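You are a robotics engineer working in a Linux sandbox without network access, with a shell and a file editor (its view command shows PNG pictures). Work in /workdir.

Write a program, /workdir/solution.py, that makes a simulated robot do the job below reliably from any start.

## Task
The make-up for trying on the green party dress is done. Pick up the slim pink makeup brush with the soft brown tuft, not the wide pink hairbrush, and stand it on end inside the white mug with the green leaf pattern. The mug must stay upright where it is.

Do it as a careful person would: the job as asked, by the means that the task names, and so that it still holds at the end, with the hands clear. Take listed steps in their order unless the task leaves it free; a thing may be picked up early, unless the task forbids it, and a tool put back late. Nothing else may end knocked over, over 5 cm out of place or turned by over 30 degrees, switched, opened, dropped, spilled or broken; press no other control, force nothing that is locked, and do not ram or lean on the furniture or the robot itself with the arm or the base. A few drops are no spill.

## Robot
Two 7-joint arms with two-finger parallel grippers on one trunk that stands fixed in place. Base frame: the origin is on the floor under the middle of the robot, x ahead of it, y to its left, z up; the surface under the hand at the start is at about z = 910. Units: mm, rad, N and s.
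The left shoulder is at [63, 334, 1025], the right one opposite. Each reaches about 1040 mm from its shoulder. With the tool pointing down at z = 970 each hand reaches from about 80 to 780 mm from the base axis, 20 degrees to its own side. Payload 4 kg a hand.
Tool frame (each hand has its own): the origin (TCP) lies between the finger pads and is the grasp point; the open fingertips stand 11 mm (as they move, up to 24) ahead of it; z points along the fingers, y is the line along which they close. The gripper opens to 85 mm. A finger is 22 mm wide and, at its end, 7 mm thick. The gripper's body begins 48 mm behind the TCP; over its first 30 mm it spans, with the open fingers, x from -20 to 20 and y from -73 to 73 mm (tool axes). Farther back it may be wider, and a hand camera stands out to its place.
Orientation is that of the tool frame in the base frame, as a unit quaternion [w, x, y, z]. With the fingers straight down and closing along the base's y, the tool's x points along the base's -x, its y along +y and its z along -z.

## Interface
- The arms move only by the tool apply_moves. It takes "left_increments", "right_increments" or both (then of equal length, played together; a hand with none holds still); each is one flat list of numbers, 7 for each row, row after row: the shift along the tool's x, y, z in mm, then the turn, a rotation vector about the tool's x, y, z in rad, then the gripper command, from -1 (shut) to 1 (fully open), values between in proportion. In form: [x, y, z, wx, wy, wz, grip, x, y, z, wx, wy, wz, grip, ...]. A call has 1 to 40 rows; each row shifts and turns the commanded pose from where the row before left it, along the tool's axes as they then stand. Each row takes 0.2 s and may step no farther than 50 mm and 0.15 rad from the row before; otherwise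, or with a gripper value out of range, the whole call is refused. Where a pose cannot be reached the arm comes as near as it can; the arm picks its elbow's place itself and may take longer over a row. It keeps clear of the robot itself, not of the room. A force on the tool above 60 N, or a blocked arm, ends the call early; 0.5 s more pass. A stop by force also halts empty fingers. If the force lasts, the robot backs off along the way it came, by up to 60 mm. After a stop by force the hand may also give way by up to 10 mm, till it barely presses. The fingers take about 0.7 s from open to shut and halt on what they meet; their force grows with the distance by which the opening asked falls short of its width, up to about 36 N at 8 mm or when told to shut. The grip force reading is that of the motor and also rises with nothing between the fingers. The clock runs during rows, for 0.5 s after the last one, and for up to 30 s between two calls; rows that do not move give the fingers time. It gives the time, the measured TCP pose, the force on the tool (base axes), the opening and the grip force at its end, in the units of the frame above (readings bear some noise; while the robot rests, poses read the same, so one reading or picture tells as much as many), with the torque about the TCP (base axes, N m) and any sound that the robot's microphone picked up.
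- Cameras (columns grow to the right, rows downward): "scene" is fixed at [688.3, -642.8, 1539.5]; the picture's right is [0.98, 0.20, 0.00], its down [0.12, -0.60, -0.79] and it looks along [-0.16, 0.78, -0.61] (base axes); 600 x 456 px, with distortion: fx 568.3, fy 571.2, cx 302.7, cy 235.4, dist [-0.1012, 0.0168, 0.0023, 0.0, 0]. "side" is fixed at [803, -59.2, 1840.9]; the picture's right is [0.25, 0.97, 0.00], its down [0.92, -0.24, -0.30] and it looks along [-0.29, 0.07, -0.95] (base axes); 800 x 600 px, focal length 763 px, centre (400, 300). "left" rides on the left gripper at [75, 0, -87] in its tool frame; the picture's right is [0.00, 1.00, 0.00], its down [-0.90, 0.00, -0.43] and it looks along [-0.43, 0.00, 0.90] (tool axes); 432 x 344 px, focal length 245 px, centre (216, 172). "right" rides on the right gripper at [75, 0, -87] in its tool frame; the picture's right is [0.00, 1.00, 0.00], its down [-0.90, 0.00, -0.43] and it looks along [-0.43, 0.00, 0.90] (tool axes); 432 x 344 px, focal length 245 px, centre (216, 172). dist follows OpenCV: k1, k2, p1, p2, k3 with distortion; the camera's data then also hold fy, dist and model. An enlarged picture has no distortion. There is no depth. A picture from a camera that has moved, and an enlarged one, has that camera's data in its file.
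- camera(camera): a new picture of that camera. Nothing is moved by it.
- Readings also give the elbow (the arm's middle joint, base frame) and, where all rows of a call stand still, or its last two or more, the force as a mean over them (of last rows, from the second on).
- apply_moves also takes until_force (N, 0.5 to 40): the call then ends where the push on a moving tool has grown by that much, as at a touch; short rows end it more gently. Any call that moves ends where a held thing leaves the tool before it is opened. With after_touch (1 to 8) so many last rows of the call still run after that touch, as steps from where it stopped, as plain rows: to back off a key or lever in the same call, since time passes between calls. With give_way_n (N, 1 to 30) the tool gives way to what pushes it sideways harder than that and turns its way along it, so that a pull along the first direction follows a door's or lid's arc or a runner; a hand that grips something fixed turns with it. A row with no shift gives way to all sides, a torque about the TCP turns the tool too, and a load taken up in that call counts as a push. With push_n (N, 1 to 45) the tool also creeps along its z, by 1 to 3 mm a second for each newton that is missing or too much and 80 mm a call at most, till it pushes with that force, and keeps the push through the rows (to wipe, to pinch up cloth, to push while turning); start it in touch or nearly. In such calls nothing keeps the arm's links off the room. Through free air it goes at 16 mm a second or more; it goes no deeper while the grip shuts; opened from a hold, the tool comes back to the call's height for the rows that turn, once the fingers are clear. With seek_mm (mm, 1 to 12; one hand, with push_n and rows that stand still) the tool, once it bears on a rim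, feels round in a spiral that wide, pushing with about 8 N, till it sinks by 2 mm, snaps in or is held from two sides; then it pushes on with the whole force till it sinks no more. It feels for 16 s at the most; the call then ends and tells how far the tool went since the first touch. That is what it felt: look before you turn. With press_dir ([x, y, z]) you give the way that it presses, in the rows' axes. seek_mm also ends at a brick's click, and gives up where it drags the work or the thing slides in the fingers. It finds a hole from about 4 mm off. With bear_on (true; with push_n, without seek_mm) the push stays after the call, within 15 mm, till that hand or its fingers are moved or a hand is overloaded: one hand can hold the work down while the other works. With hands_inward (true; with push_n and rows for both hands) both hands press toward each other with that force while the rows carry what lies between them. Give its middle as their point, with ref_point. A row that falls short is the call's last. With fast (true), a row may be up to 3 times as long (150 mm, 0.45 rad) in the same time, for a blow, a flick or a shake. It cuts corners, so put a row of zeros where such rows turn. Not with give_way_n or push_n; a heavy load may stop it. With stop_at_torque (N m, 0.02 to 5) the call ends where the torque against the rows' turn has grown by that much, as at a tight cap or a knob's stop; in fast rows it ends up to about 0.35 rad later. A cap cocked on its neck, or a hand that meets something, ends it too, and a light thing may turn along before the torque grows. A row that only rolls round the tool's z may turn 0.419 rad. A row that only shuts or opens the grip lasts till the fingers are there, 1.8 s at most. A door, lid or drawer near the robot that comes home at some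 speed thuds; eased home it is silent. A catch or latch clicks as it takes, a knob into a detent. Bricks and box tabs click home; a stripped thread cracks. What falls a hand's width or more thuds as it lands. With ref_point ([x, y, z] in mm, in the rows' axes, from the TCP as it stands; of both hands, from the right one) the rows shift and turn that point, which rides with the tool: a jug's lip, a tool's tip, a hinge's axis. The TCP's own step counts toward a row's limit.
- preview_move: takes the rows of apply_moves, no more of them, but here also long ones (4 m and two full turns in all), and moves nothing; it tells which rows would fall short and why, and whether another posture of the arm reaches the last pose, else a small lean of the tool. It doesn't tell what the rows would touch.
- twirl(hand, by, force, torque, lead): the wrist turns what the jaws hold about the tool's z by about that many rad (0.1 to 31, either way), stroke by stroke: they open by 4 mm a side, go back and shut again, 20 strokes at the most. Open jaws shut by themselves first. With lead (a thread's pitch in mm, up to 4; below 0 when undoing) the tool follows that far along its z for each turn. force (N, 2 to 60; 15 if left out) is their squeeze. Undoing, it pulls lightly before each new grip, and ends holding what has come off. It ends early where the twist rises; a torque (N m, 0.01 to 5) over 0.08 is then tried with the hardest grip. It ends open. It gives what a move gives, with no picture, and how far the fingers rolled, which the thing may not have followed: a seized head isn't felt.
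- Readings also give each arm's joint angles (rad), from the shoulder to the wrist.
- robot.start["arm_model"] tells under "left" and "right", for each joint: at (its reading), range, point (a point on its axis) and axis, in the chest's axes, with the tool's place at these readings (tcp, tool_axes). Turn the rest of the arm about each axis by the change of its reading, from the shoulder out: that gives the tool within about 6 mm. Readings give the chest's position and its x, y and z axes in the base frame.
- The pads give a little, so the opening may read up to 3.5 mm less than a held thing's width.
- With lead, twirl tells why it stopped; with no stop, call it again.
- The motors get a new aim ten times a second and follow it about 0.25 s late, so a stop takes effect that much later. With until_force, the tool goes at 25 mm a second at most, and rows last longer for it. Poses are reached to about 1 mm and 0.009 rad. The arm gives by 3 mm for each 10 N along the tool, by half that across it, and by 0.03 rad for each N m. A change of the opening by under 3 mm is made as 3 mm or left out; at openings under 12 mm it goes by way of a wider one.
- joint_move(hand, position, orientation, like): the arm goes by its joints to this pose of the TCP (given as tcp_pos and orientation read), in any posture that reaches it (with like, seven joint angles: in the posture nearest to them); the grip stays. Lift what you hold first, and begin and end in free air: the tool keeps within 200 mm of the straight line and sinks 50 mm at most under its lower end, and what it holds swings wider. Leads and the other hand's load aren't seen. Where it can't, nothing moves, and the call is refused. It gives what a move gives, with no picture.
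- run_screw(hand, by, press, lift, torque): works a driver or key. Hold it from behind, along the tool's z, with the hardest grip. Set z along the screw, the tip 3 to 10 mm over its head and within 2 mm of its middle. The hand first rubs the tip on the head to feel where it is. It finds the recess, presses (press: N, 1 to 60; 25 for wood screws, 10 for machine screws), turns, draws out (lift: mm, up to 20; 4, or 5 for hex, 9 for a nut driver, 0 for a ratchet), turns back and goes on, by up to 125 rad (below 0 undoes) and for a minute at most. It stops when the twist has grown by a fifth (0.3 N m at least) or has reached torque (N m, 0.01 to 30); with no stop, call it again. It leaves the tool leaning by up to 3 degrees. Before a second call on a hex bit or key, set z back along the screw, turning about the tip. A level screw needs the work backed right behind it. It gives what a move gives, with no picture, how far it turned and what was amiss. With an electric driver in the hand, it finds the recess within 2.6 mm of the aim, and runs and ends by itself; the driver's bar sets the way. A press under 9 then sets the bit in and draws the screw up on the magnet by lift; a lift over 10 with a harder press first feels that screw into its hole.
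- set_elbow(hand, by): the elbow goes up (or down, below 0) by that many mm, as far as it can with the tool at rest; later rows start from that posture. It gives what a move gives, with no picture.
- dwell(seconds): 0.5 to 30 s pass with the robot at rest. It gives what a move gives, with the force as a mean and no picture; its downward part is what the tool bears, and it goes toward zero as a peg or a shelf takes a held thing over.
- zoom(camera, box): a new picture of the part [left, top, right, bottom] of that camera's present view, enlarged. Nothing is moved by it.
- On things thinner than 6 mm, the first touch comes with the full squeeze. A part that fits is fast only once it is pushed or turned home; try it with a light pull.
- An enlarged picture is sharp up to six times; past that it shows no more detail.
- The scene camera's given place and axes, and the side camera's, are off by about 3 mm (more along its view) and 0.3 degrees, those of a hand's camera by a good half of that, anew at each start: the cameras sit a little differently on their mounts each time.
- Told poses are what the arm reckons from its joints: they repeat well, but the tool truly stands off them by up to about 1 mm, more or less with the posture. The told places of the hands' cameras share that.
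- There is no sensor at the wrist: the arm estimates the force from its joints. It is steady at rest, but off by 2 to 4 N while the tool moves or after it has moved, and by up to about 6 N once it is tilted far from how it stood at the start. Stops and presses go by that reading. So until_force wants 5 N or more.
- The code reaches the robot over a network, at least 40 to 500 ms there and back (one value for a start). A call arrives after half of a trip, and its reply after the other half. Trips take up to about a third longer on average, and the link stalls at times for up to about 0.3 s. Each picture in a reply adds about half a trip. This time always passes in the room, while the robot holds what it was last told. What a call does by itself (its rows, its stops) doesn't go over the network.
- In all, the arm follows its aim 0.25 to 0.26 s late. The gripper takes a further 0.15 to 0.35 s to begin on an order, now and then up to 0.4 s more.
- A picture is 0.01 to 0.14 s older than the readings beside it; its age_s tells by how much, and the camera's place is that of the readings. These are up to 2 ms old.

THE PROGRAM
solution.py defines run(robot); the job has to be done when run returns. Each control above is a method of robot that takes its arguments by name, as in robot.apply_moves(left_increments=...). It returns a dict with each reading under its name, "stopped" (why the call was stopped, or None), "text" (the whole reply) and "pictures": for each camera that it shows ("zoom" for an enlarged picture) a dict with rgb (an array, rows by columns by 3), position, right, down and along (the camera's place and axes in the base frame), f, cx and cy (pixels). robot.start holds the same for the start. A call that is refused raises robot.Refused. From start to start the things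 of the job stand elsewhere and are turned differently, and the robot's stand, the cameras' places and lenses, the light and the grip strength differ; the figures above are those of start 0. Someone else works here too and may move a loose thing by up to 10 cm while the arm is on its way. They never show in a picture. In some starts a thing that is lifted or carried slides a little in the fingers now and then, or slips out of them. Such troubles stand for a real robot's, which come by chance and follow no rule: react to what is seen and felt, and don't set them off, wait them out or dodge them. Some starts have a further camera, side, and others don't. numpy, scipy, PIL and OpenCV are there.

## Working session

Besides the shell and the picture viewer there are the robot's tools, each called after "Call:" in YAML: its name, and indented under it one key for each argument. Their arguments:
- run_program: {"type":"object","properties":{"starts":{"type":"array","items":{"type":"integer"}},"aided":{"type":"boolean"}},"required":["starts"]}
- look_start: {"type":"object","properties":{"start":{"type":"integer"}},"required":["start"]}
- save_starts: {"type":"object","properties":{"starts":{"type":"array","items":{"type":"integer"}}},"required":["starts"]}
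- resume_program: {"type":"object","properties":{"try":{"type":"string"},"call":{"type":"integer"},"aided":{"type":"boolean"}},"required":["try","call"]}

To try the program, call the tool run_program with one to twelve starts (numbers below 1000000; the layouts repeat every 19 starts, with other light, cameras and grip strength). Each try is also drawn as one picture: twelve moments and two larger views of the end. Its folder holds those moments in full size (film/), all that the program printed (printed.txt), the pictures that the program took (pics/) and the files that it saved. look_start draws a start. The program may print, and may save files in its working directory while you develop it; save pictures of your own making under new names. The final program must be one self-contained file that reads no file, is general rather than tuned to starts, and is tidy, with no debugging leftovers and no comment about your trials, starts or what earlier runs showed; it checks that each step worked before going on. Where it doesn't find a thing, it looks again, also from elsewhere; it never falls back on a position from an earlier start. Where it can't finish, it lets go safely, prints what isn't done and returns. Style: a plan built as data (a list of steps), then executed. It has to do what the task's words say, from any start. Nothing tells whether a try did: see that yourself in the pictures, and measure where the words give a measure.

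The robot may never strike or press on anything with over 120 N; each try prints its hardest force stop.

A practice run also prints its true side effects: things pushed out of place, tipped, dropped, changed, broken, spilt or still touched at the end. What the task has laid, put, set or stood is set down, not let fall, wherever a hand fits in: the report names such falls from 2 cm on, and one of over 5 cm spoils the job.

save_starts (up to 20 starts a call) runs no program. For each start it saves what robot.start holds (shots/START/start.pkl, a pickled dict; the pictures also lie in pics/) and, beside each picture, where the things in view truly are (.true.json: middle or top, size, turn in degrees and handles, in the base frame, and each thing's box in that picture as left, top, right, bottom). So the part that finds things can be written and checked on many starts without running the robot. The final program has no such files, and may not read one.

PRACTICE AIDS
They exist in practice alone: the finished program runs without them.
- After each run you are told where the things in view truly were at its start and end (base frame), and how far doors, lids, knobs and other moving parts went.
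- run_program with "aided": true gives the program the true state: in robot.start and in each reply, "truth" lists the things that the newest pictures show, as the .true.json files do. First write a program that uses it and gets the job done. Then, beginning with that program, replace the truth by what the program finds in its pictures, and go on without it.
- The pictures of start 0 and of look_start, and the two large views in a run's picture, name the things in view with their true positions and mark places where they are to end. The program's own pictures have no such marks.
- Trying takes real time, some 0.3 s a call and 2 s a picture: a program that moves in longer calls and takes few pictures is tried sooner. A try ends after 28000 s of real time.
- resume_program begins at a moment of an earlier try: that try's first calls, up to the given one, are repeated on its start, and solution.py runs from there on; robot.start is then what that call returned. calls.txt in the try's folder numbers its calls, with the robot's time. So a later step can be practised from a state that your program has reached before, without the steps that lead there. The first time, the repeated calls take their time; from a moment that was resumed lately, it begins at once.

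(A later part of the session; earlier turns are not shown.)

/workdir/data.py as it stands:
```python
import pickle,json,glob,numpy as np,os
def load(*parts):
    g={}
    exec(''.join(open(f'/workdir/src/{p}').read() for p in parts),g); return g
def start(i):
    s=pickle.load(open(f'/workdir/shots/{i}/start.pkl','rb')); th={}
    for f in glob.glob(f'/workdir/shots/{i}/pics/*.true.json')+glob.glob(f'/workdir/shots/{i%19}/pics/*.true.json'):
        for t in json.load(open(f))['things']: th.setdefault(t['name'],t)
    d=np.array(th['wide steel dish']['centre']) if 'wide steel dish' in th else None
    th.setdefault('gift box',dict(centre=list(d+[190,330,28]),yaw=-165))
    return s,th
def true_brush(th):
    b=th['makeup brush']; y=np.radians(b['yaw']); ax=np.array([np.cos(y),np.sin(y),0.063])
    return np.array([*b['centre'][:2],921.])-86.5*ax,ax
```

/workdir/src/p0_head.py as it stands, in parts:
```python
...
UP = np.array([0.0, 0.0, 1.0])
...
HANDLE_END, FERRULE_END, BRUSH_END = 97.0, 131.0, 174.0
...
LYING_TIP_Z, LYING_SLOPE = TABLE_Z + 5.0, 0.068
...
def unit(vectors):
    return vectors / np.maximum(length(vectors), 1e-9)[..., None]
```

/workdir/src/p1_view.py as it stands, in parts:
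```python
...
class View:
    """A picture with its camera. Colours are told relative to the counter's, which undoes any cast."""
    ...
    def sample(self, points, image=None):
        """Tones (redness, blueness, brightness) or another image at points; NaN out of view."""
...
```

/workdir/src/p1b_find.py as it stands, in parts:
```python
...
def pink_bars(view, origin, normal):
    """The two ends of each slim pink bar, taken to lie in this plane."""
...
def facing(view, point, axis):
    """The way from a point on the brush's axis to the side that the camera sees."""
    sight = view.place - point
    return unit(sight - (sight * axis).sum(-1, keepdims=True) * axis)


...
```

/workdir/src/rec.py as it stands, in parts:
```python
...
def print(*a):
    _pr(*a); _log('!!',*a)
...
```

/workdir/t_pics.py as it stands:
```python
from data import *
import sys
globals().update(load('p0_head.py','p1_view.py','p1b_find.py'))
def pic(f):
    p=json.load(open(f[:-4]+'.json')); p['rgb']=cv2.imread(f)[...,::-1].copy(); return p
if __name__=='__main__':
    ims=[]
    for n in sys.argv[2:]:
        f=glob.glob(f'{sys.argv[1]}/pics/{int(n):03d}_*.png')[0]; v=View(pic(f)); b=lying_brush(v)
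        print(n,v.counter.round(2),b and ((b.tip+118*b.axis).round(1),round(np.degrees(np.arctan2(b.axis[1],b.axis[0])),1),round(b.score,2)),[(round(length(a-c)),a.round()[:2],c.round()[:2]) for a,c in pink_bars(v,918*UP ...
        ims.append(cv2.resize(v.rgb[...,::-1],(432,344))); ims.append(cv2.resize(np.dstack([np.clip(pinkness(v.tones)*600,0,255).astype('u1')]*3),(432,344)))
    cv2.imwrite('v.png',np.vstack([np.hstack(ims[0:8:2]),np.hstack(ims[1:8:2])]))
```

Call:
run_program:
  starts: [200,201,202,203,204,205,206,207,208,209,210,211]

```text
start 200: the program ran to its end; ended at 52 s after 44 calls; force stops 0; side effects: none; picture: runs/016_start200/film.png
truly, at the start (base frame, mm): makeup brush middle [437.0, 178.0, 926.0], turned 3.0 degrees; leaf mug top [459.0, -100.0, 916.0], turned 157.0 degrees; leaf-pattern mug middle [442.0, -93.0, 960.0], turned 157.0 degrees; delivery note middle [420.0, 270.0, 911.0], its own corners [[361.0, 328.0, 910.0], [342.0, 240.0, 910.0], [479.0, 211.0, 910.0], [498.0, 299.0, 910.0]], 100% lying open; wide steel dish middle [560.0, -320.0, 930.0], turned 180.0 degrees; gift box lid middle [750.0, 10.0, 1007.0], turned -165.0 degrees; gift box middle [750.0, 10.0, 958.0], turned -165.0 degrees
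truly, at the end (base frame, mm): makeup brush middle [459.0, -108.0, 1000.0], turned -92.0 degrees; leaf mug top [459.0, -100.0, 916.0], turned 157.0 degrees; leaf-pattern mug middle [442.0, -93.0, 960.0], turned 157.0 degrees; gift box lid middle [750.0, 10.0, 1007.0], turned -165.0 degrees; gift box middle [750.0, 10.0, 958.0], turned -165.0 degrees; delivery note middle [420.0, 270.0, 911.0], its own corners [[361.0, 328.0, 910.0], [342.0, 240.0, 910.0], [479.0, 211.0, 910.0], [498.0, 299.0, 910.0]], 100% lying open; wide steel dish middle [560.0, -320.0, 930.0], turned 180.0 degrees
Done: the makeup brush stands in the leaf mug.

start 201: the program ran to its end; ended at 93 s after 67 calls; force stops 0; side effects: none; picture: runs/016_start201/film.png
truly, at the start (base frame, mm): makeup brush middle [408.0, 56.0, 926.0], turned 85.0 degrees; leaf mug top [319.0, -353.0, 916.0], turned 177.0 degrees; gift box lid middle [700.0, -40.0, 1007.0], turned -165.0 degrees; leaf-pattern mug middle [301.0, -352.0, 960.0], turned 177.0 degrees; wide steel dish middle [510.0, -370.0, 930.0], turned 180.0 degrees; gift box middle [700.0, -40.0, 958.0], turned -165.0 degrees; delivery note middle [370.0, 220.0, 911.0], its own corners [[311.0, 278.0, 910.0], [292.0, 190.0, 910.0], [429.0, 161.0, 910.0], [448.0, 249.0, 910.0]], 100% lying open; cutlery chest top drawer middle [391.0, 2.0, 770.0], slid to 0.0 (shut 0.0, open 400.0)
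truly, at the end (base frame, mm): makeup brush middle [330.0, -365.0, 996.0], turned -58.0 degrees; leaf mug top [319.0, -353.0, 916.0], turned 177.0 degrees; leaf-pattern mug middle [301.0, -352.0, 960.0], turned 177.0 degrees; wide steel dish middle [510.0, -370.0, 930.0], turned 180.0 degrees
truly, parts that move: cutlery chest top drawer slides from 0 (shut) to 400 (open) mm: 0 at the start, 0 to 0 on the way, 0 at the end; cutlery chest middle drawer slides from 0 (shut) to 400 (open) mm: 0 at the start, 0 to 0 on the way, 0 at the end
take: the brush doesn't show under the hand
Done: the makeup brush stands in the leaf mug.

start 202: the program ran to its end; ended at 106 s after 79 calls; force stops 0; side effects: none; picture: runs/016_start202/film.png
truly, at the start (base frame, mm): makeup brush middle [404.0, -9.0, 926.0], turned -36.0 degrees; leaf mug top [469.0, -160.0, 916.0], turned 42.0 degrees; leaf-pattern mug middle [483.0, -148.0, 960.0], turned 42.0 degrees; wide steel dish middle [510.0, -370.0, 930.0], turned 180.0 degrees; delivery note middle [370.0, 220.0, 911.0], its own corners [[311.0, 279.0, 910.0], [292.0, 191.0, 910.0], [429.0, 161.0, 910.0], [448.0, 249.0, 910.0]], 100% lying open; gift box lid middle [700.0, -40.0, 1007.0], turned -165.0 degrees; cutlery chest top drawer middle [391.0, 3.0, 770.0], slid to 0.0 (shut 0.0, open 400.0); gift box middle [700.0, -40.0, 958.0], turned -165.0 degrees
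truly, at the end (base frame, mm): makeup brush middle [475.0, -166.0, 999.0], turned -34.0 degrees; leaf mug top [469.0, -160.0, 916.0], turned 42.0 degrees; leaf-pattern mug middle [482.0, -148.0, 960.0], turned 42.0 degrees; gift box lid middle [700.0, -40.0, 1007.0], turned -165.0 degrees; gift box middle [700.0, -40.0, 958.0], turned -165.0 degrees; delivery note middle [370.0, 220.0, 911.0], its own corners [[311.0, 279.0, 910.0], [292.0, 191.0, 910.0], [429.0, 161.0, 910.0], [448.0, 249.0, 910.0]], 100% lying open; cutlery chest top drawer middle [391.0, 3.0, 770.0], slid to 0.0 (shut 0.0, open 400.0); wide steel dish middle [510.0, -370.0, 930.0], turned 180.0 degrees
truly, parts that move: cutlery chest top drawer slides from 0 (shut) to 400 (open) mm: 0 at the start, 0 to 0 on the way, 0 at the end; cutlery chest middle drawer slides from 0 (shut) to 400 (open) mm: 0 at the start, 0 to 0 on the way, 0 at the end
carry: the brush left the fingers
Done: the makeup brush stands in the leaf mug.

start 203: the program ran to its end; ended at 64 s after 45 calls; force stops 0; side effects: none; picture: runs/016_start203/film.png
truly, at the start (base frame, mm): makeup brush middle [505.0, 36.0, 926.0], turned 125.0 degrees; leaf mug top [334.0, -246.0, 916.0], turned 126.0 degrees; leaf-pattern mug middle [323.0, -231.0, 960.0], turned 126.0 degrees; gift box lid middle [800.0, 10.0, 1007.0], turned -165.0 degrees; delivery note middle [470.0, 270.0, 911.0], its own corners [[411.0, 329.0, 910.0], [392.0, 241.0, 910.0], [529.0, 211.0, 910.0], [548.0, 299.0, 910.0]], 100% lying open; wide steel dish middle [610.0, -320.0, 930.0], turned 180.0 degrees; gift box middle [800.0, 10.0, 958.0], turned -165.0 degrees; cutlery chest top drawer middle [491.0, 53.0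, 770.0], slid to 0.0 (shut 0.0, open 400.0)
truly, at the end (base frame, mm): makeup brush middle [338.0, -253.0, 999.0], turned -52.0 degrees; leaf mug top [334.0, -246.0, 916.0], turned 126.0 degrees; leaf-pattern mug middle [323.0, -231.0, 960.0], turned 126.0 degrees; wide steel dish middle [610.0, -320.0, 930.0], turned 180.0 degrees
truly, parts that move: cutlery chest top drawer slides from 0 (shut) to 400 (open) mm: 0 at the start, 0 to 0 on the way, 0 at the end; cutlery chest middle drawer slides from 0 (shut) to 400 (open) mm: 0 at the start, 0 to 0 on the way, 0 at the end
Done: the makeup brush stands in the leaf mug.

start 204: the program ran to its end; ended at 60 s after 44 calls; force stops 0; side effects: none; picture: runs/016_start204/film.png
truly, at the start (base frame, mm): makeup brush middle [370.0, 43.0, 926.0], turned 158.0 degrees; leaf mug top [287.0, -124.0, 916.0], turned 104.0 degrees; leaf-pattern mug middle [283.0, -107.0, 960.0], turned 104.0 degrees; delivery note middle [420.0, 320.0, 911.0], its own corners [[361.0, 378.0, 910.0], [342.0, 290.0, 910.0], [479.0, 261.0, 910.0], [498.0, 349.0, 910.0]], 100% lying open; wide steel dish middle [560.0, -270.0, 930.0], turned 180.0 degrees; cutlery chest top drawer middle [441.0, 102.0, 770.0], slid to 0.0 (shut 0.0, open 400.0); gift box lid middle [750.0, 60.0, 1007.0], turned -165.0 degrees; gift box middle [750.0, 60.0, 958.0], turned -165.0 degrees
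truly, at the end (base frame, mm): makeup brush middle [284.0, -132.0, 999.0], turned -96.0 degrees; leaf mug top [287.0, -124.0, 916.0], turned 104.0 degrees; leaf-pattern mug middle [283.0, -106.0, 960.0], turned 104.0 degrees; wide steel dish middle [560.0, -270.0, 930.0], turned 180.0 degrees; cutlery chest top drawer middle [441.0, 102.0, 770.0], slid to 0.0 (shut 0.0, open 400.0); delivery note middle [420.0, 320.0, 911.0], its own corners [[361.0, 378.0, 910.0], [342.0, 290.0, 910.0], [479.0, 261.0, 910.0], [498.0, 349.0, 910.0]], 100% lying open
truly, parts that move: cutlery chest top drawer slides from 0 (shut) to 400 (open) mm: 0 at the start, 0 to 0 on the way, 0 at the end; cutlery chest middle drawer slides from 0 (shut) to 400 (open) mm: 0 at the start, 0 to 0 on the way, 0 at the end
Done: the makeup brush stands in the leaf mug.

start 205: the program ran to its end; ended at 58 s after 44 calls; force stops 0; side effects: none; picture: runs/016_start205/film.png
truly, at the start (base frame, mm): makeup brush middle [318.0, 32.0, 926.0], turned -21.0 degrees; leaf mug top [604.0, -136.0, 916.0], turned 75.0 degrees; delivery note middle [420.0, 220.0, 911.0], its own corners [[361.0, 278.0, 910.0], [342.0, 190.0, 910.0], [479.0, 161.0, 910.0], [498.0, 249.0, 910.0]], 100% lying open; leaf-pattern mug middle [609.0, -119.0, 960.0], turned 75.0 degrees; wide steel dish middle [560.0, -370.0, 930.0], turned 180.0 degrees; cutlery chest top drawer middle [441.0, 2.0, 770.0], slid to 0.0 (shut 0.0, open 400.0); gift box lid middle [750.0, -40.0, 1007.0], turned -165.0 degrees
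truly, at the end (base frame, mm): makeup brush middle [612.0, -137.0, 999.0], turned 1.0 degrees; leaf mug top [604.0, -136.0, 916.0], turned 75.0 degrees; leaf-pattern mug middle [609.0, -119.0, 960.0], turned 75.0 degrees; wide steel dish middle [560.0, -370.0, 930.0], turned 180.0 degrees; gift box lid middle [750.0, -40.0, 1007.0], turned -165.0 degrees; gift box middle [750.0, -40.0, 958.0], turned -165.0 degrees; delivery note middle [420.0, 220.0, 911.0], its own corners [[361.0, 278.0, 910.0], [342.0, 190.0, 910.0], [479.0, 161.0, 910.0], [498.0, 249.0, 910.0]], 100% lying open
truly, parts that move: cutlery chest top drawer slides from 0 (shut) to 400 (open) mm: 0 at the start, 0 to 0 on the way, 0 at the end
Done: the makeup brush stands in the leaf mug.

start 206: the program ran to its end; ended at 46 s after 42 calls; force stops 0; side effects: none; picture: runs/016_start206/film.png
truly, at the start (base frame, mm): makeup brush middle [362.0, -45.0, 926.0], turned -24.0 degrees; leaf mug top [416.0, 77.0, 916.0], turned -24.0 degrees; leaf-pattern mug middle [433.0, 70.0, 960.0], turned -24.0 degrees; wide steel dish middle [510.0, -270.0, 930.0], turned 180.0 degrees; delivery note middle [370.0, 320.0, 911.0], its own corners [[311.0, 378.0, 910.0], [292.0, 290.0, 910.0], [429.0, 261.0, 910.0], [448.0, 349.0, 910.0]], 100% lying open; gift box lid middle [700.0, 60.0, 1007.0], turned -165.0 degrees; gift box middle [700.0, 60.0, 958.0], turned -165.0 degrees; cutlery chest top drawer middle [391.0, 102.0, 770.0], slid to 0.0 (shut 0.0, open 400.0)
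truly, at the end (base frame, mm): makeup brush middle [424.0, 74.0, 1000.0], turned -8.0 degrees; leaf mug top [416.0, 77.0, 916.0], turned -24.0 degrees; leaf-pattern mug middle [433.0, 70.0, 960.0], turned -24.0 degrees; delivery note middle [370.0, 320.0, 911.0], its own corners [[311.0, 378.0, 910.0], [292.0, 290.0, 910.0], [429.0, 261.0, 910.0], [448.0, 349.0, 910.0]], 100% lying open; gift box lid middle [700.0, 60.0, 1007.0], turned -165.0 degrees; gift box middle [700.0, 60.0, 958.0], turned -165.0 degrees; cutlery chest top drawer middle [391.0, 102.0, 770.0], slid to 0.0 (shut 0.0, open 400.0)
truly, parts that move: cutlery chest top drawer slides from 0 (shut) to 400 (open) mm: 0 at the start, 0 to 0 on the way, 0 at the end; cutlery chest middle drawer slides from 0 (shut) to 400 (open) mm: 0 at the start, 0 to 0 on the way, 0 at the end
Done: the makeup brush stands in the leaf mug.

start 207: the program ran to its end; ended at 86 s after 72 calls; force stops 0; side effects: none; picture: runs/016_start207/film.png
truly, at the start (base frame, mm): makeup brush middle [327.0, 119.0, 926.0], turned 108.0 degrees; leaf mug top [612.0, 5.0, 916.0], turned -57.0 degrees; delivery note middle [470.0, 270.0, 911.0], its own corners [[411.0, 328.0, 910.0], [392.0, 240.0, 910.0], [529.0, 211.0, 910.0], [548.0, 299.0, 910.0]], 100% lying open; leaf-pattern mug middle [622.0, -10.0, 960.0], turned -57.0 degrees; wide steel dish middle [610.0, -320.0, 930.0], turned 180.0 degrees
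truly, at the end (base frame, mm): makeup brush middle [608.0, -7.0, 999.0], turned -64.0 degrees; leaf mug top [612.0, 5.0, 916.0], turned -57.0 degrees; leaf-pattern mug middle [622.0, -10.0, 960.0], turned -57.0 degrees; gift box lid middle [800.0, 10.0, 1007.0], turned -165.0 degrees; delivery note middle [470.0, 270.0, 911.0], its own corners [[411.0, 328.0, 910.0], [392.0, 240.0, 910.0], [529.0, 211.0, 910.0], [548.0, 299.0, 910.0]], 100% lying open; gift box middle [800.0, 10.0, 958.0], turned -165.0 degrees; cutlery chest top drawer middle [491.0, 52.0, 770.0], slid to 0.0 (shut 0.0, open 400.0); wide steel dish middle [610.0, -320.0, 930.0], turned 180.0 degrees
truly, parts that move: cutlery chest top drawer slides from 0 (shut) to 400 (open) mm: 0 at the start, 0 to 0 on the way, 0 at the end; cutlery chest middle drawer slides from 0 (shut) to 400 (open) mm: 0 at the start, 0 to 0 on the way, 0 at the end
carry: the brush left the fingers
Done: the makeup brush stands in the leaf mug.

start 208: the program ran to its end; ended at 165 s after 106 calls; force stops 0; side effects: none; picture: runs/016_start208/film.png
truly, at the start (base frame, mm): makeup brush middle [423.0, 120.0, 926.0], turned -109.0 degrees; leaf mug top [296.0, -40.0, 916.0], turned -119.0 degrees; leaf-pattern mug middle [287.0, -56.0, 960.0], turned -119.0 degrees; delivery note middle [420.0, 270.0, 911.0], its own corners [[361.0, 328.0, 910.0], [342.0, 240.0, 910.0], [479.0, 211.0, 910.0], [498.0, 299.0, 910.0]], 100% lying open; wide steel dish middle [560.0, -320.0, 930.0], turned 180.0 degrees; cutlery chest top drawer middle [441.0, 52.0, 770.0], slid to 0.0 (shut 0.0, open 400.0); gift box lid middle [750.0, 10.0, 1007.0], turned -165.0 degrees; gift box middle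 [750.0, 10.0, 958.0], turned -165.0 degrees
truly, at the end (base frame, mm): makeup brush middle [295.0, -50.0, 999.0], turned -130.0 degrees; leaf mug top [296.0, -40.0, 916.0], turned -119.0 degrees; leaf-pattern mug middle [287.0, -56.0, 960.0], turned -119.0 degrees; delivery note middle [420.0, 270.0, 911.0], its own corners [[361.0, 328.0, 910.0], [342.0, 240.0, 910.0], [479.0, 211.0, 910.0], [498.0, 299.0, 910.0]], 100% lying open; cutlery chest top drawer middle [441.0, 52.0, 770.0], slid to 0.0 (shut 0.0, open 400.0); gift box lid middle [750.0, 10.0, 1007.0], turned -165.0 degrees; gift box middle [750.0, 10.0, 958.0], turned -165.0 degrees
truly, parts that move: cutlery chest top drawer slides from 0 (shut) to 400 (open) mm: 0 at the start, 0 to 0 on the way, 0 at the end; cutlery chest middle drawer slides from 0 (shut) to 400 (open) mm: 0 at the start, 0 to 0 on the way, 0 at the end
approach: the brush doesn't show under the hand
approach: the brush doesn't show under the hand
lift: the brush left the fingers
Done: the makeup brush stands in the leaf mug.

start 209: the program ran to its end; ended at 91 s after 78 calls; force stops 0; side effects: none; picture: runs/016_start209/film.png
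truly, at the start (base frame, mm): makeup brush middle [774.0, 104.0, 926.0], turned -24.0 degrees; leaf mug top [582.0, -147.0, 916.0], turned -15.0 degrees; leaf-pattern mug middle [599.0, -152.0, 960.0], turned -15.0 degrees; delivery note middle [470.0, 220.0, 911.0], its own corners [[411.0, 279.0, 910.0], [392.0, 191.0, 910.0], [529.0, 161.0, 910.0], [548.0, 249.0, 910.0]], 100% lying open; wide steel dish middle [610.0, -370.0, 930.0], turned 180.0 degrees; cutlery chest top drawer middle [491.0, 3.0, 770.0], slid to 0.0 (shut 0.0, open 400.0); gift box lid middle [800.0, -40.0, 1007.0], turned -165.0 degrees; gift box middle [800.0, -40.0, 958.0], turned -165.0 degrees
truly, at the end (base frame, mm): makeup brush middle [579.0, -155.0, 1000.0], turned -99.0 degrees; leaf mug top [582.0, -147.0, 916.0], turned -15.0 degrees; leaf-pattern mug middle [599.0, -152.0, 960.0], turned -15.0 degrees; gift box lid middle [800.0, -40.0, 1007.0], turned -165.0 degrees; gift box middle [800.0, -40.0, 958.0], turned -165.0 degrees; delivery note middle [470.0, 221.0, 911.0], its own corners [[412.0, 280.0, 910.0], [392.0, 192.0, 910.0], [529.0, 162.0, 910.0], [549.0, 250.0, 910.0]], 100% lying open; wide steel dish middle [610.0, -370.0, 930.0], turned 180.0 degrees
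truly, parts that move: cutlery chest top drawer slides from 0 (shut) to 400 (open) mm: 0 at the start, 0 to 0 on the way, 0 at the end
Done: the makeup brush stands in the leaf mug.

start 210: the program ran to its end; ended at 62 s after 44 calls; force stops 0; side effects: none; picture: runs/016_start210/film.png
truly, at the start (base frame, mm): makeup brush middle [349.0, 40.0, 926.0], turned 168.0 degrees; leaf mug top [404.0, -119.0, 916.0], turned 32.0 degrees; leaf-pattern mug middle [419.0, -110.0, 960.0], turned 32.0 degrees; wide steel dish middle [560.0, -320.0, 930.0], turned 180.0 degrees; delivery note middle [420.0, 270.0, 911.0], its own corners [[361.0, 328.0, 910.0], [342.0, 240.0, 910.0], [479.0, 211.0, 910.0], [498.0, 299.0, 910.0]], 100% lying open; gift box lid middle [750.0, 10.0, 1007.0], turned -165.0 degrees; cutlery chest top drawer middle [441.0, 52.0, 770.0], slid to 0.0 (shut 0.0, open 400.0); gift box middle [750.0, 10.0, 958.0], turned -165.0 degrees
truly, at the end (base frame, mm): makeup brush middle [402.0, -127.0, 999.0], turned -95.0 degrees; leaf mug top [404.0, -119.0, 916.0], turned 32.0 degrees; leaf-pattern mug middle [419.0, -109.0, 960.0], turned 32.0 degrees; delivery note middle [420.0, 270.0, 911.0], its own corners [[361.0, 328.0, 910.0], [342.0, 240.0, 910.0], [479.0, 211.0, 910.0], [498.0, 299.0, 910.0]], 100% lying open; gift box lid middle [750.0, 10.0, 1007.0], turned -165.0 degrees; cutlery chest top drawer middle [441.0, 52.0, 770.0], slid to 0.0 (shut 0.0, open 400.0); gift box middle [750.0, 10.0, 958.0], turned -165.0 degrees; wide steel dish middle [560.0, -320.0, 930.0], turned 180.0 degrees
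truly, parts that move: cutlery chest top drawer slides from 0 (shut) to 400 (open) mm: 0 at the start, 0 to 0 on the way, 0 at the end; cutlery chest middle drawer slides from 0 (shut) to 400 (open) mm: 0 at the start, 0 to 0 on the way, 0 at the end
Done: the makeup brush stands in the leaf mug.

start 211: the program ran to its end; ended at 64 s after 46 calls; force stops 0; side effects: none; picture: runs/016_start211/film.png
truly, at the start (base frame, mm): makeup brush middle [522.0, 120.0, 926.0], turned -160.0 degrees; leaf mug top [515.0, -98.0, 916.0], turned -3.0 degrees; leaf-pattern mug middle [533.0, -99.0, 960.0], turned -3.0 degrees; delivery note middle [470.0, 270.0, 911.0], its own corners [[411.0, 328.0, 910.0], [392.0, 240.0, 910.0], [529.0, 211.0, 910.0], [548.0, 299.0, 910.0]], 100% lying open; wide steel dish middle [610.0, -320.0, 930.0], turned 180.0 degrees; gift box lid middle [800.0, 10.0, 1007.0], turned -165.0 degrees
truly, at the end (base frame, mm): makeup brush middle [521.0, -104.0, 999.0], turned -63.0 degrees; leaf mug top [515.0, -98.0, 916.0], turned -2.0 degrees; leaf-pattern mug middle [533.0, -99.0, 960.0], turned -2.0 degrees; gift box lid middle [800.0, 10.0, 1007.0], turned -165.0 degrees; gift box middle [800.0, 10.0, 958.0], turned -165.0 degrees; delivery note middle [470.0, 270.0, 911.0], its own corners [[411.0, 328.0, 910.0], [392.0, 240.0, 910.0], [529.0, 211.0, 910.0], [548.0, 299.0, 910.0]], 100% lying open; wide steel dish middle [610.0, -320.0, 930.0], turned 180.0 degrees
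Done: the makeup brush stands in the leaf mug.
```

View /workdir/runs/016_start208/film.png

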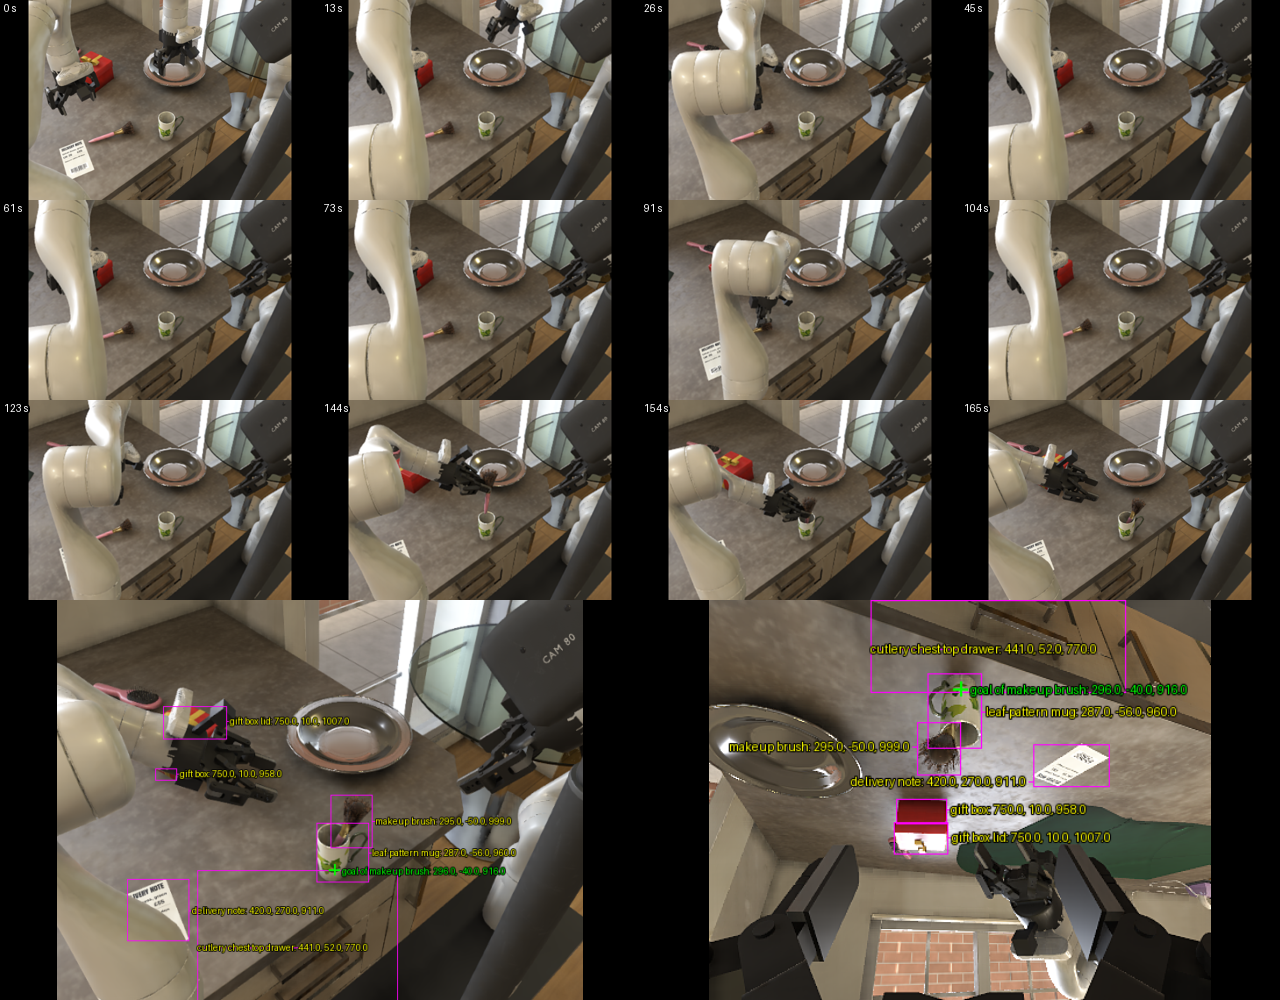

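```bash
cd /workdir && ls runs/016_start208/pics/*.png | xargs -n1 basename | tr '\n' ' '; echo; head -50 runs/016_start208/calls.txt | tr '\n' ';'
```

```text
000_left.png 000_right.png 000_scene.png 000_side.png 005_left.png 006_right.png 007_scene.png 008_side.png 016_right.png 017_left.png 020_left.png 021_right.png 026_left.png 027_right.png 028_scene.png 029_side.png 037_right.png 038_left.png 040_left.png 041_right.png 047_left.png 048_right.png 049_scene.png 050_side.png 058_right.png 059_left.png 061_right.png 062_left.png 066_left.png 074_left.png 075_right.png 080_left.png 081_right.png 082_scene.png 083_side.png 091_right.png 092_left.png 094_right.png 095_left.png 099_left.png 102_right.png 103_scene.png 106_right.png 107_right.png 108_zoom.png 111_right.png 112_scene.png 113_right.png 114_zoom.png 118_right.png 119_scene.png 126_left.png 127_zoom.png 
1 1.6 s joint_move;2 2.7 s apply_moves;3 6.5 s joint_move;4 6.9 s camera;5 7.5 s camera;6 8.0 s camera;7 8.6 s camera;8 13.2 s preview_move;9 15.8 s apply_moves;10 16.3 s preview_move;11 19.2 s apply_moves;12 22.4 s apply_moves;13 22.9 s camera;14 23.5 s camera;15 25.8 s apply_moves;16 26.2 s camera;17 26.8 s camera;18 28.3 s apply_moves;19 33.2 s joint_move;20 36.1 s joint_move;21 36.4 s camera;22 37.0 s camera;23 37.6 s camera;24 38.1 s camera;25 42.4 s preview_move;26 45.1 s apply_moves;27 45.5 s preview_move;28 47.6 s apply_moves;29 50.8 s apply_moves;30 51.2 s camera;31 51.7 s camera;32 53.9 s apply_moves;33 54.3 s camera;34 54.9 s camera;35 56.3 s apply_moves;36 61.3 s joint_move;37 64.2 s joint_move;38 64.5 s camera;39 65.1 s camera;40 65.6 s camera;41 66.1 s camera;42 70.3 s preview_move;43 73.0 s apply_moves;44 73.4 s preview_move;45 75.5 s apply_moves;46 78.8 s apply_moves;47 79.2 s camera;48 79.8 s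 camera;49 82.0 s apply_moves;50 82.4 s camera;
```

```bash
cd /workdir && python3 t_pics.py runs/016_start208 17 38 59 92
```

```text
17 [ 0.08 -0.13  4.92] None [(93, array([422., 110.]), array([452., 199.]))]
38 [ 0.08 -0.13  4.9 ] None [(93, array([422., 111.]), array([452., 199.]))]
59 [ 0.08 -0.13  4.91] (array([414.1,  87.2, 923. ]), np.float64(-108.6), np.float64(0.58)) [(92, array([422., 111.]), array([452., 199.]))]
92 [ 0.08 -0.13  4.95] (array([425.8,  86.6, 923. ]), np.float64(-104.9), np.float64(0.68)) [(92, array([432., 111.]), array([456., 200.]))]
```

View /workdir/v.png

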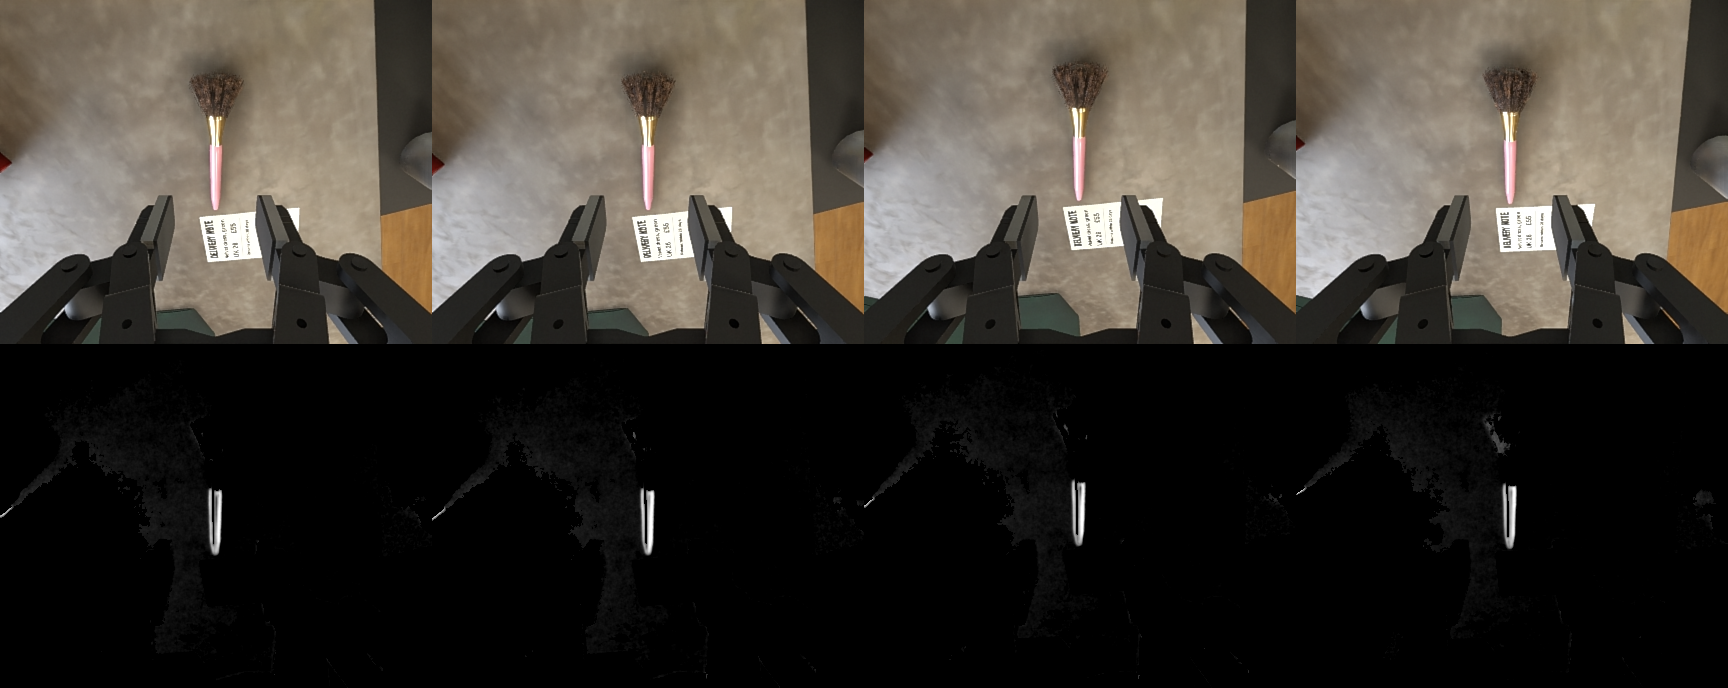

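```bash
cd /workdir && cat > t_head.py <<'E'
from t_pics import *
np.set_printoptions(linewidth=200,precision=2,suppress=True)
for n in (17,38,59):
    v=View(pic(f'runs/016_start208/pics/{n:03d}_left.png'))
    neck,tip=next(pink_bars(v,918*UP,UP))
    axis=unit(unit((neck-tip)*[1,1,0])+LYING_SLOPE*UP); tip=neck-HANDLE_END*axis; tip[2]=LYING_TIP_Z
    out=facing(v,tip+FERRULE_END*axis,axis)
    for test, stations, radius in ((is_gold, (102, 106, 110, 114, 118), 7), (is_brown, (142, 149, 156, 163), 10)):
        along, aside = np.array(list(product(stations, (-0.75,-0.5,-.25, 0,.25, 0.5,.75)))).T[..., None]
        T=v.sample(tip + along * axis + radius * (out + aside * np.cross(out, axis)))
        print(n,test.__name__,test(T).reshape(-1,7).mean(0)); print(T.reshape(-1,7,3).mean(0).T)
v=View(pic(f'runs/016_start208/pics/017_left.png'))
cv2.imwrite('v.png',cv2.resize(v.rgb[60:220,170:260,::-1],None,fx=6,fy=6,interpolation=cv2.INTER_NEAREST))
E
python3 t_head.py; cat t_find.py t_stress.py data.py
```

```text
17 is_gold [0.8 0.  0.  0.  0.  0.  0. ]
[[ 0.11 -0.02 -0.06 -0.06 -0.08 -0.04  0.04]
 [-0.27 -0.07  0.01  0.05  0.11  0.07 -0.04]
 [-0.05  0.45  0.54  0.46  0.65  0.47  0.03]]
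17 is_brown [1. 1. 1. 1. 1. 1. 1.]
[[ 0.14  0.14  0.14  0.13  0.12  0.14  0.13]
 [-0.08 -0.07 -0.06 -0.05 -0.04 -0.05 -0.03]
 [-0.93 -0.82 -0.66 -0.77 -0.9  -0.66 -0.51]]
38 is_gold [0.8 0.2 0.  0.  0.  0.  0. ]
[[ 0.14  0.01 -0.05 -0.04 -0.08 -0.05  0.05]
 [-0.28 -0.07  0.02  0.05  0.12  0.09 -0.02]
 [-0.09  0.4   0.54  0.41  0.65  0.51  0.03]]
38 is_brown [1. 1. 1. 1. 1. 1. 1.]
[[ 0.15  0.14  0.15  0.11  0.1   0.13  0.14]
 [-0.09 -0.06 -0.06 -0.03 -0.03 -0.05 -0.04]
 [-0.98 -0.68 -0.57 -0.71 -0.92 -0.6  -0.47]]
59 is_gold [0.8 0.8 0.  0.  0.  0.  0.2]
[[ 0.17  0.06 -0.02 -0.01 -0.07 -0.04  0.05]
 [-0.31 -0.11 -0.01  0.02  0.11  0.08 -0.03]
 [-0.12  0.3   0.47  0.36  0.64  0.49  0.  ]]
59 is_brown [1. 1. 1. 1. 1. 1. 1.]
[[ 0.15  0.13  0.12  0.12  0.13  0.13  0.13]
 [-0.09 -0.06 -0.05 -0.05 -0.05 -0.05 -0.03]
 [-0.96 -0.79 -0.6  -0.82 -0.95 -0.64 -0.54]]
from data import *
import time,sys,warnings
globals().update(load('p0_head.py','p1_view.py','p1b_find.py'))
B=[];M=[]
for i in range(60):
    s,th=start(i); tip,ax=true_brush(th); mug=np.array(th['leaf mug']['top'][:2]); out=f'{i:2d} '
    V={c:View(p) for c,p in s['pictures'].items()}; t=time.time()
    for c,v in V.items():
        b=lying_brush(v)
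        if b:
            e=(b.tip+116*b.axis)-(tip+116*ax); a=np.degrees(np.arcsin(np.cross(ax,b.axis)[2])); B.append((c,e@ax,e@np.cross(UP,ax),a,b.score))
            out+=f'{b.score:.1f}/{length(e):<3.0f} '
        else: out+='-       '
    out+='| '; ms=[]
    for c,v in V.items():
        m=leaf_mug(v)
        if m: out+=f'{m[1]:.2f}/{length(m[0]-mug):<3.0f} '; ms.append(m)
        else: out+='-        '
    m=max(ms,key=lambda m:m[1])[0] if ms else mug
    h=mug_handle(V.values(),m); out+='| h '+('None' if h is None else f"{np.degrees(wrap(h-np.radians(th['leaf mug']['yaw']))):4.0f}")
    g=gift_box(V.values()); out+=' | box '+(f"{length(g[0].centre-th['gift box']['centre'][:2]):3.0f} {np.degrees(g[0].yaw):3.0f} {g[0].rounding:2.0f}" if g else 'none')
    d=steel_dish(V.values()); out+=' | dish '+(f"{length(d[0].centre-th['wide steel dish']['centre'][:2]):3.0f}" if d else 'none')
    print(out,f'{time.time()-t:.1f}s' if i==0 else '')
for c in('left','right','side','scene'):
    a=np.array([b[1:] for b in B if b[0]==c]);print(c,np.median(a,0).round(1),a.std(0).round(1))
from data import *
import sys
from multiprocessing import Pool
import cv2; cv2.setNumThreads(1)
def mod(path):
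    g={}
    exec(open('src/p0_head.py').read()+open('src/p1_view.py').read()+open(path).read(),g); return g
O,N=mod('/tmp/p1b_old.py'),mod('src/p1b_find.py')
def one(f):
    r=pickle.load(open(f,'rb')); (c,p),=r['pictures'].items(); out=[]
    b=[t for t in r['truth'] or [] if t['name']=='makeup brush']
    if not b or abs(b[0]['centre'][2]-926)>1.5 or b[0]['tilt']>5: return out
    tip,ax=true_brush({'makeup brush':b[0]})
    rd=r['reading']; kind=c if c not in('left','right') else 'hand'
    if kind=='hand':
        P=np.array(rd[c+'_tcp_pos']); d=np.hypot(*(P-(tip+118*ax))[:2]); w=rd[c+'_gripper_width']
        if 40<w<48 and d<25 and 955<P[2]<990: kind='close'
        elif 40<w<48 and d<15 and P[2]<=955: kind='down'
        elif 40<w<48 and d<90 and P[2]>1050: kind='over'
    lev=O['View'](p).counter[2]
    for L in (0,4.45,5.1,5.25):
        q=dict(p)
        if L: q['rgb']=np.clip(p['rgb']*((np.exp(L)-8)/(np.exp(lev)-8)),0,255).astype('u1')
        for k,g in enumerate((O,N)):
            v=g['View'](q); t=g['Brush'](tip+np.array([2,-2,0]),ax/np.linalg.norm(ax),1)
            if kind=='down': e=g['handle_share'](v,t); out.append(((kind,L,k),(e if e>=(.3 if k else .5) else np.nan,0,0),f)); out+=[(('neg down',L,k),(0,0,0) if g['handle_share'](v,t._replace(tip=t.tip+d*np.cross([0,0,1],ax)))>=.3 else (np.nan,)*3,f) for d in(-18,18,40)]; continue
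            if kind=='close' and k:
                for nm,d in(('neg side',20*np.cross([0,0,1],ax)),('neg side',-20*np.cross([0,0,1],ax)),('neg along',35*ax*[1,1,0]),('neg along',-35*ax*[1,1,0]),('neg along',70*ax*[1,1,0]),('neg along',-70*ax*[1,1,0])):
                    out.append(((nm,L,k),(0,0,0) if g['beside_fingers'](v,t._replace(tip=t.tip+d)) else (np.nan,)*3,f))
            x=g['beside_fingers'](v,t) if kind=='close' else g['lying_brush'](v)
            if x is None: out.append(((kind,L,k),(np.nan,)*3,f))
            else:
                e=x.tip+116*x.axis-tip-116*ax; out.append(((kind,L,k),(e@ax,e@np.cross([0,0,1],ax),np.degrees(np.cross(ax,x.axis)[2])),f))
    return out
if __name__=='__main__':
    stats={}
    with Pool(8) as P:
        for o in P.map(one,sorted(glob.glob('runs/*/*_camera.pkl')),20):
            for k,e,f in o:
                stats.setdefault(k,[]).append(e)
                if k[2] and (np.hypot(*e[:2])>25 or (np.isnan(e[0]) and k[0] in('over','close','down'))): print('bad',k,np.round(e),f)
    for k,a in sorted(stats.items()):
        a=np.array(a); print(k,len(a),'found',np.isfinite(a[:,0]).sum(),np.nanmean(a,0).round(1),np.nanstd(a,0).round(1),'max',np.nanmax(abs(a),0).round(1))
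import pickle,json,glob,numpy as np,os
def load(*parts):
    g={}
    exec(''.join(open(f'/workdir/src/{p}').read() for p in parts),g); return g
def start(i):
    s=pickle.load(open(f'/workdir/shots/{i}/start.pkl','rb')); th={}
    for f in glob.glob(f'/workdir/shots/{i}/pics/*.true.json')+glob.glob(f'/workdir/shots/{i%19}/pics/*.true.json'):
        for t in json.load(open(f))['things']: th.setdefault(t['name'],t)
    d=np.array(th['wide steel dish']['centre']) if 'wide steel dish' in th else None
    th.setdefault('gift box',dict(centre=list(d+[190,330,28]),yaw=-165))
    return s,th
def true_brush(th):
    b=th['makeup brush']; y=np.radians(b['yaw']); ax=np.array([np.cos(y),np.sin(y),0.063])
    return np.array([*b['centre'][:2],921.])-86.5*ax,ax
```

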